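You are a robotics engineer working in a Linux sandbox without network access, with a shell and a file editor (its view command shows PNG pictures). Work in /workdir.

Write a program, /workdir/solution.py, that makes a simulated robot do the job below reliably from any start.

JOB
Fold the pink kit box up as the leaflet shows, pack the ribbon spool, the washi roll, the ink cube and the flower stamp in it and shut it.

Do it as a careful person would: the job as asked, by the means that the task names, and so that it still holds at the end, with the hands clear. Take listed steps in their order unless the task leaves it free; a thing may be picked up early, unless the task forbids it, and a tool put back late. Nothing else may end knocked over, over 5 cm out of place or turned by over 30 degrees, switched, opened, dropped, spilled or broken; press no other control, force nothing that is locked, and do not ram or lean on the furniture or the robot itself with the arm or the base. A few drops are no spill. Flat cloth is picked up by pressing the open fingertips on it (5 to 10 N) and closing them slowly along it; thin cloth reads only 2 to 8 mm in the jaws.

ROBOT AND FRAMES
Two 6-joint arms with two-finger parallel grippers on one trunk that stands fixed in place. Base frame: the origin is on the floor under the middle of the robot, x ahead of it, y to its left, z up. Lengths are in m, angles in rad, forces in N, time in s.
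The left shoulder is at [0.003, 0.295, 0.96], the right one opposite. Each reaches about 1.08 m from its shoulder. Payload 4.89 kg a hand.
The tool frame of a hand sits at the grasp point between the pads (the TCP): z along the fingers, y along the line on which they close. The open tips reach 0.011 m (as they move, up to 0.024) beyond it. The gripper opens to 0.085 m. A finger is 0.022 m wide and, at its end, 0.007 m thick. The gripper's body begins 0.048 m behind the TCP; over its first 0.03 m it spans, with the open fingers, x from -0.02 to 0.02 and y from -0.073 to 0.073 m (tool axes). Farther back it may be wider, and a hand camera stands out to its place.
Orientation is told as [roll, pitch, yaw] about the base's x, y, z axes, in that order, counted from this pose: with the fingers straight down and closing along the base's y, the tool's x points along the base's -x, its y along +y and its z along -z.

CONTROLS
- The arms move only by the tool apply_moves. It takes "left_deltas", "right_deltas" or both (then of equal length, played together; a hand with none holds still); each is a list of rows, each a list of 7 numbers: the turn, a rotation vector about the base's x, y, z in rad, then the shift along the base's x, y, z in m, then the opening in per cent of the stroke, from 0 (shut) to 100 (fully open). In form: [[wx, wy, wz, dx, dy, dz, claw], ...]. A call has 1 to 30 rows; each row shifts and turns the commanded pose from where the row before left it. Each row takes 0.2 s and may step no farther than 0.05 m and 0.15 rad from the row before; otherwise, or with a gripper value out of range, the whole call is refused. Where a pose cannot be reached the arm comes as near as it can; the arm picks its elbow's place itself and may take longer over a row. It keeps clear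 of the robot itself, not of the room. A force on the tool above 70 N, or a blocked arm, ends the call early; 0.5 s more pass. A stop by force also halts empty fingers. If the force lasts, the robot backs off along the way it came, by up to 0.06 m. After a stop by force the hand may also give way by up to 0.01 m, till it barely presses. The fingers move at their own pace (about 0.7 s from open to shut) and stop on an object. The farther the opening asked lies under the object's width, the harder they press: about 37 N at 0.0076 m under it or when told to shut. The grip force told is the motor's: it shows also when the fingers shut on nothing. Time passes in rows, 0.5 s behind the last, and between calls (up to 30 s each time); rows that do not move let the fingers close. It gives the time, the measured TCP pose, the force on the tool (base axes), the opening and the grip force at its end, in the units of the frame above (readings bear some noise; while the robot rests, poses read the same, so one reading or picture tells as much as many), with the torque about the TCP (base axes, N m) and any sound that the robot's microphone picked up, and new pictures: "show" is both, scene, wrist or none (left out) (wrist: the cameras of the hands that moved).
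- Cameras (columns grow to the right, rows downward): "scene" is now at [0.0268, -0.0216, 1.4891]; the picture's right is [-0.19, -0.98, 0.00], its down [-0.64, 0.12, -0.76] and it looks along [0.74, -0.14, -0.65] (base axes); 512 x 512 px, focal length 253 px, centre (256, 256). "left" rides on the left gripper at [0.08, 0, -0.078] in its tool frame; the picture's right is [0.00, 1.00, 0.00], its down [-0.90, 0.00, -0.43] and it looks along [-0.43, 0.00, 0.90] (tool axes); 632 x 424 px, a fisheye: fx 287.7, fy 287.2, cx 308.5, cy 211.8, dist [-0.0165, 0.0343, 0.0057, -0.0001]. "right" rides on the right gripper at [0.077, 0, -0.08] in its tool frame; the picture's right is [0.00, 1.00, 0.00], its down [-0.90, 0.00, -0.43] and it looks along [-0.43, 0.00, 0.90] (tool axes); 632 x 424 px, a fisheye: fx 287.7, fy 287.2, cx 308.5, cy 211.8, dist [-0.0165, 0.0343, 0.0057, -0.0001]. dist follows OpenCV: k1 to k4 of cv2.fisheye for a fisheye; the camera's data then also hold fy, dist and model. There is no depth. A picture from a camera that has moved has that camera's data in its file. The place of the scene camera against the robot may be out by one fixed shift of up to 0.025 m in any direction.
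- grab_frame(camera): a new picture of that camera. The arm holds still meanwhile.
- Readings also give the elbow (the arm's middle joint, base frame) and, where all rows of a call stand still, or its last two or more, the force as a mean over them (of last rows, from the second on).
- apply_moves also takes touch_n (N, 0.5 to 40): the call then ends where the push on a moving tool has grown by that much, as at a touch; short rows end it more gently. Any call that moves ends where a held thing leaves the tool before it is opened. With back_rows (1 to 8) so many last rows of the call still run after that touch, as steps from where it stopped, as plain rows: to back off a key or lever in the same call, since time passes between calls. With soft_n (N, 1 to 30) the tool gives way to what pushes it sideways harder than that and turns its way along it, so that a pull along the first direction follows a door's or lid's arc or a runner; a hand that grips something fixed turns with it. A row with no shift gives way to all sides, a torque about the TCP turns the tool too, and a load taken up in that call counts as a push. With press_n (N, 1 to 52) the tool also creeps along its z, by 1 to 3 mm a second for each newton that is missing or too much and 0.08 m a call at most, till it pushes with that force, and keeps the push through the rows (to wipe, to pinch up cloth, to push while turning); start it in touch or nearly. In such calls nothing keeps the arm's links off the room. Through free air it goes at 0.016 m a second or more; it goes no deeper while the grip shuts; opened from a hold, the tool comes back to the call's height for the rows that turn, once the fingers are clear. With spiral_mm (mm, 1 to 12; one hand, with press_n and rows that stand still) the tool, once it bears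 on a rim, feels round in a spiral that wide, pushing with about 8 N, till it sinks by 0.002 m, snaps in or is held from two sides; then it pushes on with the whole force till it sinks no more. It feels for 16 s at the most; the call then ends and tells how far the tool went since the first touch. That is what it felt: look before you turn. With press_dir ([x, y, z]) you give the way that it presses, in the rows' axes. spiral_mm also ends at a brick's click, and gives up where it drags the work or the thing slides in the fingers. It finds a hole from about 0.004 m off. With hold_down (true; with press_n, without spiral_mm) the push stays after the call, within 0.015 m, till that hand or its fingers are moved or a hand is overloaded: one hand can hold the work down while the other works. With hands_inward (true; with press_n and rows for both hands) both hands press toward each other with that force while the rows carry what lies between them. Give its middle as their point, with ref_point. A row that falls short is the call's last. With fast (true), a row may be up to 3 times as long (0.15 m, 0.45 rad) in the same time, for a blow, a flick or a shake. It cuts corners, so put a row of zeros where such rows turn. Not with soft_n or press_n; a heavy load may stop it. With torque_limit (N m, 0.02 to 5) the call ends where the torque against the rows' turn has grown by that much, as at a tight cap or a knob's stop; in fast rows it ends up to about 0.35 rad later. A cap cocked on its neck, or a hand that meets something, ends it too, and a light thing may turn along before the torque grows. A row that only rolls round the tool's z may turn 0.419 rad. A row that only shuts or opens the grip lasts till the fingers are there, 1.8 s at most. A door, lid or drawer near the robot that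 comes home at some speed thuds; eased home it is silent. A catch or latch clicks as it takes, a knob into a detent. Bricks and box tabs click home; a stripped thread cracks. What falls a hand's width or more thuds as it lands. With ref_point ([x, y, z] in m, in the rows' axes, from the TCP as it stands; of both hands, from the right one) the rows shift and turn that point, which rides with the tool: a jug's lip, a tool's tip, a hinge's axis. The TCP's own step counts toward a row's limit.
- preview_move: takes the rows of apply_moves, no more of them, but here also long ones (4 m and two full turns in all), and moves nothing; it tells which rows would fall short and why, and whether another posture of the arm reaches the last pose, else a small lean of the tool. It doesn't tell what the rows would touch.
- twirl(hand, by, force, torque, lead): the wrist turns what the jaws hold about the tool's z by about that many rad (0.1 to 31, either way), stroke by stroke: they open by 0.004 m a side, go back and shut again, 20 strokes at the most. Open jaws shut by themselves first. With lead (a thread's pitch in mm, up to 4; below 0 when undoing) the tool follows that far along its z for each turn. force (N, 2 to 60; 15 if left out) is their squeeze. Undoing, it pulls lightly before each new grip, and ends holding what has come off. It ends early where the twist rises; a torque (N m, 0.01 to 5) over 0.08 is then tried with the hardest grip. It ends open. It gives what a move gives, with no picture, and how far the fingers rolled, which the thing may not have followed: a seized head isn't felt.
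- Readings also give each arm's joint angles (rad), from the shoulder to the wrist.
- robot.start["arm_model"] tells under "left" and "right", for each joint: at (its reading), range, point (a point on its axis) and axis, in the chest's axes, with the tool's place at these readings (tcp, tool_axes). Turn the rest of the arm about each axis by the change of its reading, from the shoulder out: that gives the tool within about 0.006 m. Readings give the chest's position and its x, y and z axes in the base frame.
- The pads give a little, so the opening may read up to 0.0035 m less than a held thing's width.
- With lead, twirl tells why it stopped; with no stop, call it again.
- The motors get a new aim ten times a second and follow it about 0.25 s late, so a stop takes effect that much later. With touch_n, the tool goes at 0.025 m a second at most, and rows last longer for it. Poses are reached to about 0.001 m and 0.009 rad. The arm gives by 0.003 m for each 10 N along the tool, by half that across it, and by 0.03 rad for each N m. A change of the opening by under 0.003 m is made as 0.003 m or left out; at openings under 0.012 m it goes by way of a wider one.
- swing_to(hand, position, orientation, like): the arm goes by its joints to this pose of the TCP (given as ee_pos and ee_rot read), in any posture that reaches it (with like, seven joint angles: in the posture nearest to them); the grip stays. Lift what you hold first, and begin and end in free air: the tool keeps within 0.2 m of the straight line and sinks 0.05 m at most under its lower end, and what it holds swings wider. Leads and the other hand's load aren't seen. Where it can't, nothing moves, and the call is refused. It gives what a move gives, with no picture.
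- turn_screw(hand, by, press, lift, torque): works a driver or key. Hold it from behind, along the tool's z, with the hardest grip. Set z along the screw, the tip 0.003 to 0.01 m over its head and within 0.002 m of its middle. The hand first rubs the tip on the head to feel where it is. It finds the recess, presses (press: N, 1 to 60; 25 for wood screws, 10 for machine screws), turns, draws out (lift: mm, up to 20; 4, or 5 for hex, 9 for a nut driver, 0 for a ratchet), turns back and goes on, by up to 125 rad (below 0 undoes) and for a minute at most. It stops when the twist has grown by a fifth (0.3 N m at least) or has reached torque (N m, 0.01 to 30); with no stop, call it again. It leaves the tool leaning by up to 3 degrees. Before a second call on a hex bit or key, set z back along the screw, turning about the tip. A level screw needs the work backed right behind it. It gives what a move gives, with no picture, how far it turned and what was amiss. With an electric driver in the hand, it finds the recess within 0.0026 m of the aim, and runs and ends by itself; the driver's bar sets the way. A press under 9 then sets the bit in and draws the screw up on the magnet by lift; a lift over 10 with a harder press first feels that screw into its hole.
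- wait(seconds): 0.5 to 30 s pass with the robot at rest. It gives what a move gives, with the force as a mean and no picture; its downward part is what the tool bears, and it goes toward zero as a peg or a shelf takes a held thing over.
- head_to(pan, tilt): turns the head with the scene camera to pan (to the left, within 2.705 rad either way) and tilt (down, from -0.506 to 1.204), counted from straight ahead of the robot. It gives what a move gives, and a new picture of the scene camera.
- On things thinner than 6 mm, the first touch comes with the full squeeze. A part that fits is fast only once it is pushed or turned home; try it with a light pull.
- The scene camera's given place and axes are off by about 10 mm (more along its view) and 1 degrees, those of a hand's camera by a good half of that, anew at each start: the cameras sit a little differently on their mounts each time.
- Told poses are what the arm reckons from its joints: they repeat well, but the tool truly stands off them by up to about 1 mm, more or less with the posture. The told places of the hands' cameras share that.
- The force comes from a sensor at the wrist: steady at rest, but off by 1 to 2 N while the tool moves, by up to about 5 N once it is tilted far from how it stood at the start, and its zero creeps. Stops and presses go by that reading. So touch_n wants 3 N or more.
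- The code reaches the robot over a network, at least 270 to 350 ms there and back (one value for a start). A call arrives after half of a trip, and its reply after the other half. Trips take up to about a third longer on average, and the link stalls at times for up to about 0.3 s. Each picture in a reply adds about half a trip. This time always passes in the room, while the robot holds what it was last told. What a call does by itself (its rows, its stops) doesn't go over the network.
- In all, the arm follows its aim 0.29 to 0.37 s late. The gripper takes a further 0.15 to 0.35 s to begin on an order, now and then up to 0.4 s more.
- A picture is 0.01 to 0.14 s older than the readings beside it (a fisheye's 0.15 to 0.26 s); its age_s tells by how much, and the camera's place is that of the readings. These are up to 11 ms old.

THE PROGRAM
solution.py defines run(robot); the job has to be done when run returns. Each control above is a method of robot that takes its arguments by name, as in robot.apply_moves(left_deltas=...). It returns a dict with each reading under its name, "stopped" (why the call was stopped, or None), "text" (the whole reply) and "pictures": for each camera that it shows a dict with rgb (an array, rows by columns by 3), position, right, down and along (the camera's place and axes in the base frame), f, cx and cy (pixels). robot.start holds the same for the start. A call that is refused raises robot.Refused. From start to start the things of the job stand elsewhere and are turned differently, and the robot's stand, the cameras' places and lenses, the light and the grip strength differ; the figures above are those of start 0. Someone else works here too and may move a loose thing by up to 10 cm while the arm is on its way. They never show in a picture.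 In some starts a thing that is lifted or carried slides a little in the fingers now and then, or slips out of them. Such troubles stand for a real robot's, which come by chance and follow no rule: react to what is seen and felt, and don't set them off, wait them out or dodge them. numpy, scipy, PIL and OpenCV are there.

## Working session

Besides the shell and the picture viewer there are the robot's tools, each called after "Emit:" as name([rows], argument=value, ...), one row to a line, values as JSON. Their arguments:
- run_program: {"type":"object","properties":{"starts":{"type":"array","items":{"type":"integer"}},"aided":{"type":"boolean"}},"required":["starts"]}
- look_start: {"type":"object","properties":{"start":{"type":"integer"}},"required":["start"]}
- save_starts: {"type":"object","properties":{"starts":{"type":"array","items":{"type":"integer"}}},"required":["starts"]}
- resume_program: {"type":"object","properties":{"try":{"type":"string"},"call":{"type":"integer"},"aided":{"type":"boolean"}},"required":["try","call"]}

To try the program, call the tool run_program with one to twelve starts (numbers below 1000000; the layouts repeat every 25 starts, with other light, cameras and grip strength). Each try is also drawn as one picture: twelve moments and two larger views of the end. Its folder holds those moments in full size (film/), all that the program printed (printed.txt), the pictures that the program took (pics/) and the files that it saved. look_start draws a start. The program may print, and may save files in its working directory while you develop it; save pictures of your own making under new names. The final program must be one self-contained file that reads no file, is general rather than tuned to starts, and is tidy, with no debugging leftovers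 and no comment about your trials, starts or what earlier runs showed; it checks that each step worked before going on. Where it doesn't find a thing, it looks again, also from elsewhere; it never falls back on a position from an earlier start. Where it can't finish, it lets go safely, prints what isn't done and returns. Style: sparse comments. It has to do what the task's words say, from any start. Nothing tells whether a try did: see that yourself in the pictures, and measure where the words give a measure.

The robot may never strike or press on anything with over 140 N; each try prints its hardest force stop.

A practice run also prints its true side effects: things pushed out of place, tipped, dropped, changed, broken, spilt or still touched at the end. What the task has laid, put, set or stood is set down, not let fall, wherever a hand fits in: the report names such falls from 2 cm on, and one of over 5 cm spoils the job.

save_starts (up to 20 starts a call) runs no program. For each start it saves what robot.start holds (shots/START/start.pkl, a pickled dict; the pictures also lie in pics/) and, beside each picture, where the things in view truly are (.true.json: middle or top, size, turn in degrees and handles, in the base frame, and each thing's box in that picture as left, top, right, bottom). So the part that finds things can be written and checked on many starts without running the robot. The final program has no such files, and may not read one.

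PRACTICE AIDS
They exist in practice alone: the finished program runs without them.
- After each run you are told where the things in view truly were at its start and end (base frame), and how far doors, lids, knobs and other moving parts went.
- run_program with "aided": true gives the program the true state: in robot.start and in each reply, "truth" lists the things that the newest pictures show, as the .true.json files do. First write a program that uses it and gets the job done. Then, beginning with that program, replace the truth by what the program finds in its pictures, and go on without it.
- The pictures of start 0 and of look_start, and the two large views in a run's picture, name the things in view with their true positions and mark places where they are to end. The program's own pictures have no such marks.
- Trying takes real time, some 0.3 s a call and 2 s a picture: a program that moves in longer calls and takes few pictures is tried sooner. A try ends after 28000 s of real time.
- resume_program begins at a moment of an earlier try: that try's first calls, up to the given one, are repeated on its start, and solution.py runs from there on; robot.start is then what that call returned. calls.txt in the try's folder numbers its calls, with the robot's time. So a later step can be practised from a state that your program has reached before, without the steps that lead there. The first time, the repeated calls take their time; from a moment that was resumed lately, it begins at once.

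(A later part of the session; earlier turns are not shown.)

View /workdir/v.png

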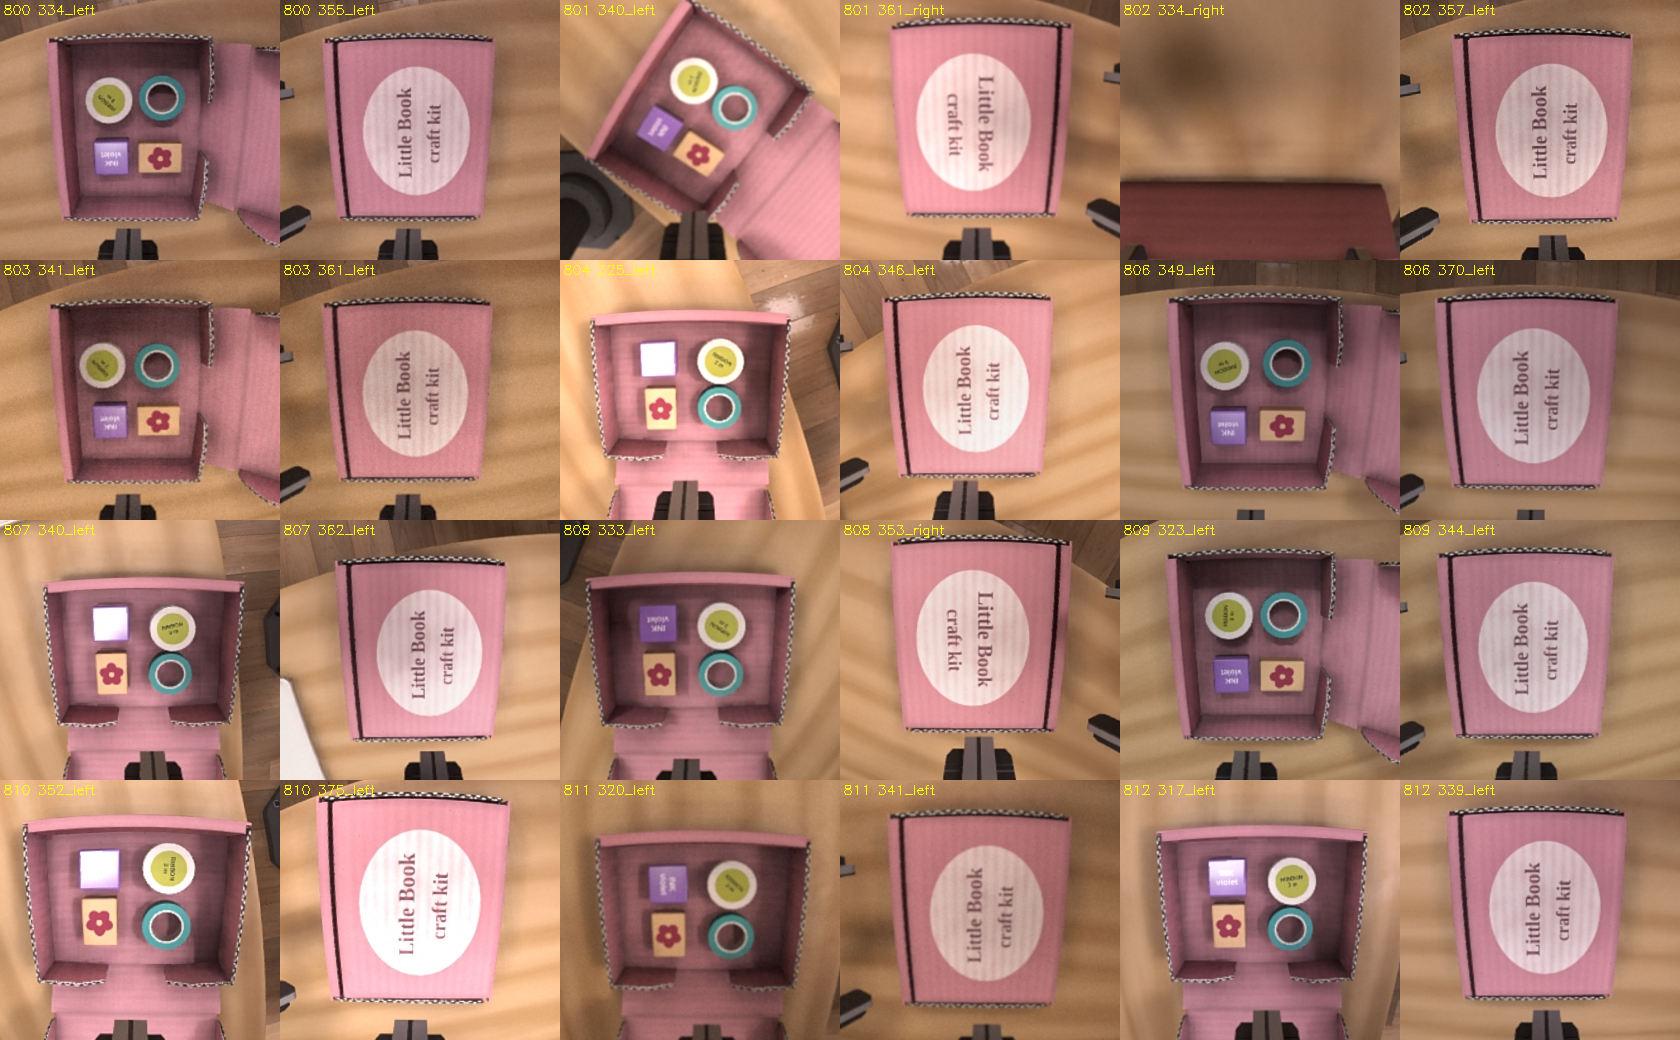

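```bash
cd /workdir && cmp solution.py old/solution_052.py && echo same && wc -l solution.py && ls -d runs/052_* && ls runs/052_800* | head -20 && for d in runs/052_*; do echo $d $(wc -l < $d/calls.txt) $(wc -c < $d/printed.txt); done; head -30 $(ls -d runs/052_* | head -1)/calls.txt
```

```text
same
1774 solution.py
runs/052_start800
runs/052_start801
runs/052_start802
runs/052_start803
runs/052_start804
runs/052_start806
runs/052_start807
runs/052_start808
runs/052_start809
runs/052_start810
runs/052_start811
runs/052_start812
runs/052_start800 310 0
runs/052_start801 315 0
runs/052_start802 313 0
runs/052_start803 315 0
runs/052_start804 301 0
runs/052_start806 324 0
runs/052_start807 314 0
runs/052_start808 309 0
runs/052_start809 298 0
runs/052_start810 329 0
runs/052_start811 297 0
runs/052_start812 292 0
1 0.5 s grab_frame
2 3.5 s apply_moves
3 8.5 s apply_moves
4 8.9 s grab_frame
5 13.5 s apply_moves
6 13.8 s grab_frame
7 18.1 s apply_moves
8 18.4 s grab_frame
9 22.7 s apply_moves
10 23.0 s grab_frame
11 26.4 s apply_moves
12 30.6 s apply_moves
13 30.9 s grab_frame
14 35.4 s apply_moves
15 35.7 s grab_frame
16 40.4 s apply_moves
17 40.7 s grab_frame
18 44.3 s apply_moves
19 44.7 s grab_frame
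20 48.5 s apply_moves
21 50.6 s apply_moves
22 54.0 s apply_moves
23 55.5 s apply_moves
24 62.5 s apply_moves
25 67.1 s apply_moves
26 67.5 s grab_frame
27 80.4 s apply_moves
28 81.6 s apply_moves
29 81.9 s grab_frame
30 83.6 s apply_movesls: cannot access 'runs/052_800*': No such file or directory
```

```bash
cd /workdir && ls runs/052_start802 && ls runs/052_start802/pics/*.png | tail -16 && python3 - <<'E'
import glob,cv2,numpy as np,os
fs=sorted(glob.glob('runs/052_start802/pics/*.png'))[-12:]
ims=[]
for f in fs:
    im=cv2.resize(cv2.imread(f),(420,282))
    cv2.putText(im,os.path.basename(f),(4,16),0,0.55,(0,255,255),1)
    ims.append(im)
cv2.imwrite('v2.png',np.vstack([np.hstack(ims[i:i+4]) for i in range(0,12,4)]))
E
for d in runs/052_*; do echo $d $(awk '{print $4}' $d/calls.txt | sort | uniq -c | tr '\n' ' '); done; tail -5 runs/052_start802/calls.txt
```

```text
calls.txt
film
film.png
pics
printed.txt
solution.py
runs/052_start802/pics/275_left.png
runs/052_start802/pics/277_left.png
runs/052_start802/pics/279_left.png
runs/052_start802/pics/282_right.png
runs/052_start802/pics/284_right.png
runs/052_start802/pics/297_left.png
runs/052_start802/pics/299_right.png
runs/052_start802/pics/301_right.png
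runs/052_start802/pics/314_left.png
runs/052_start802/pics/316_right.png
runs/052_start802/pics/318_right.png
runs/052_start802/pics/332_left.png
runs/052_start802/pics/334_right.png
runs/052_start802/pics/336_right.png
runs/052_start802/pics/339_left.png
runs/052_start802/pics/357_left.png
runs/052_start800 241 apply_moves 58 grab_frame 11 wait
runs/052_start801 242 apply_moves 62 grab_frame 11 wait
runs/052_start802 240 apply_moves 62 grab_frame 11 wait
runs/052_start803 243 apply_moves 61 grab_frame 11 wait
runs/052_start804 230 apply_moves 60 grab_frame 11 wait
runs/052_start806 252 apply_moves 61 grab_frame 11 wait
runs/052_start807 241 apply_moves 62 grab_frame 11 wait
runs/052_start808 241 apply_moves 57 grab_frame 11 wait
runs/052_start809 230 apply_moves 57 grab_frame 11 wait
runs/052_start810 256 apply_moves 62 grab_frame 11 wait
runs/052_start811 230 apply_moves 56 grab_frame 11 wait
runs/052_start812 226 apply_moves 55 grab_frame 11 wait
309 882.9 s apply_moves
310 883.2 s grab_frame
311 887.0 s apply_moves
312 890.5 s apply_moves
313 893.3 s apply_moves
```

View /workdir/v2.png

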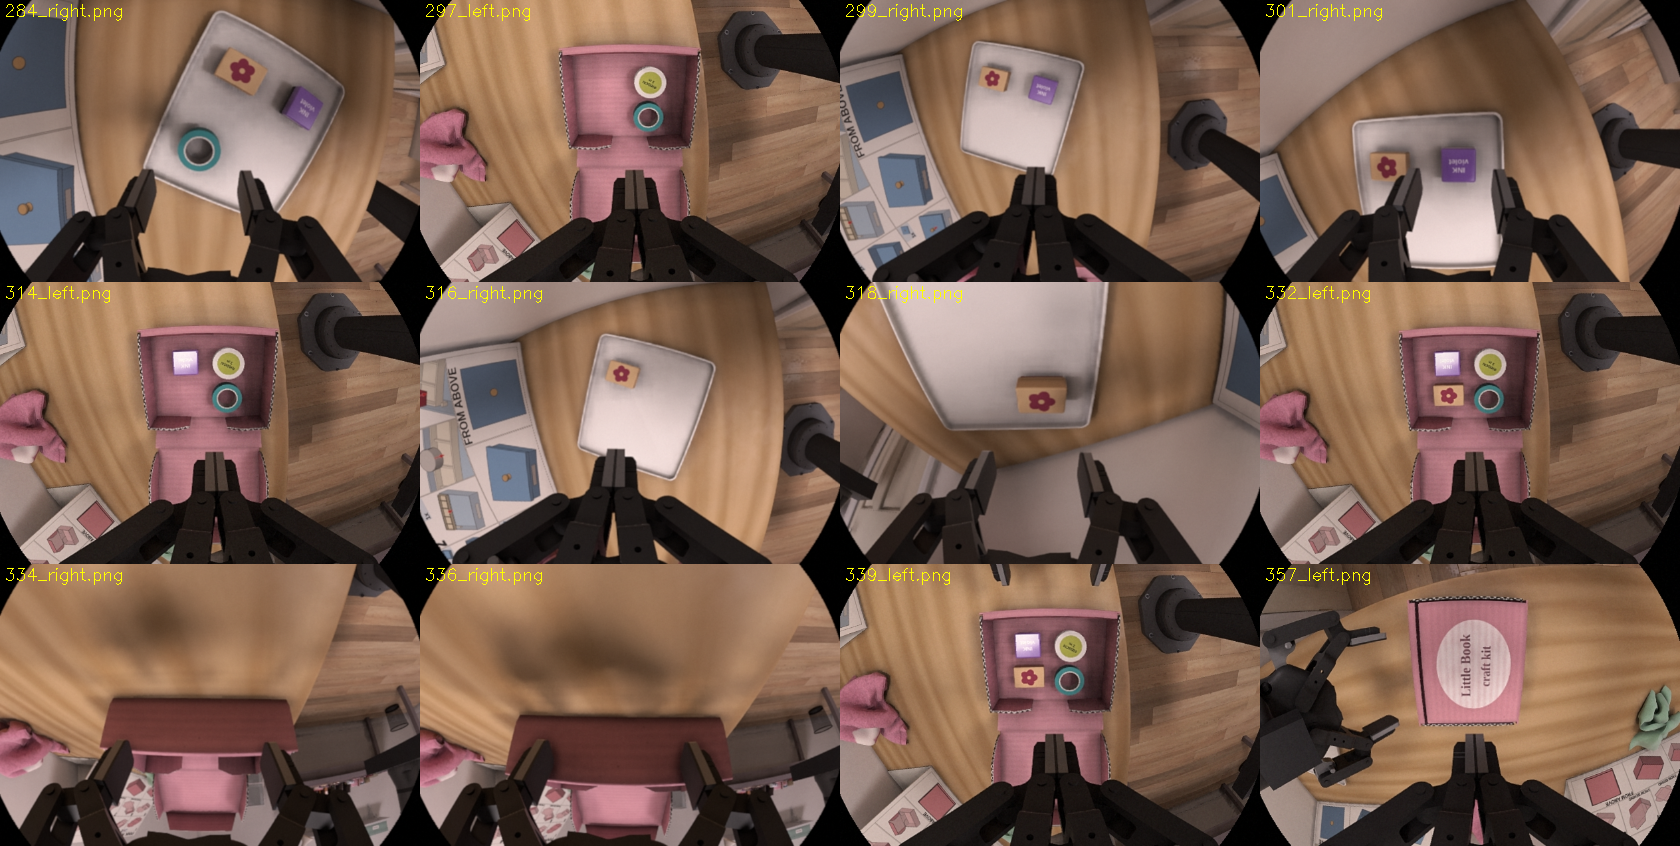

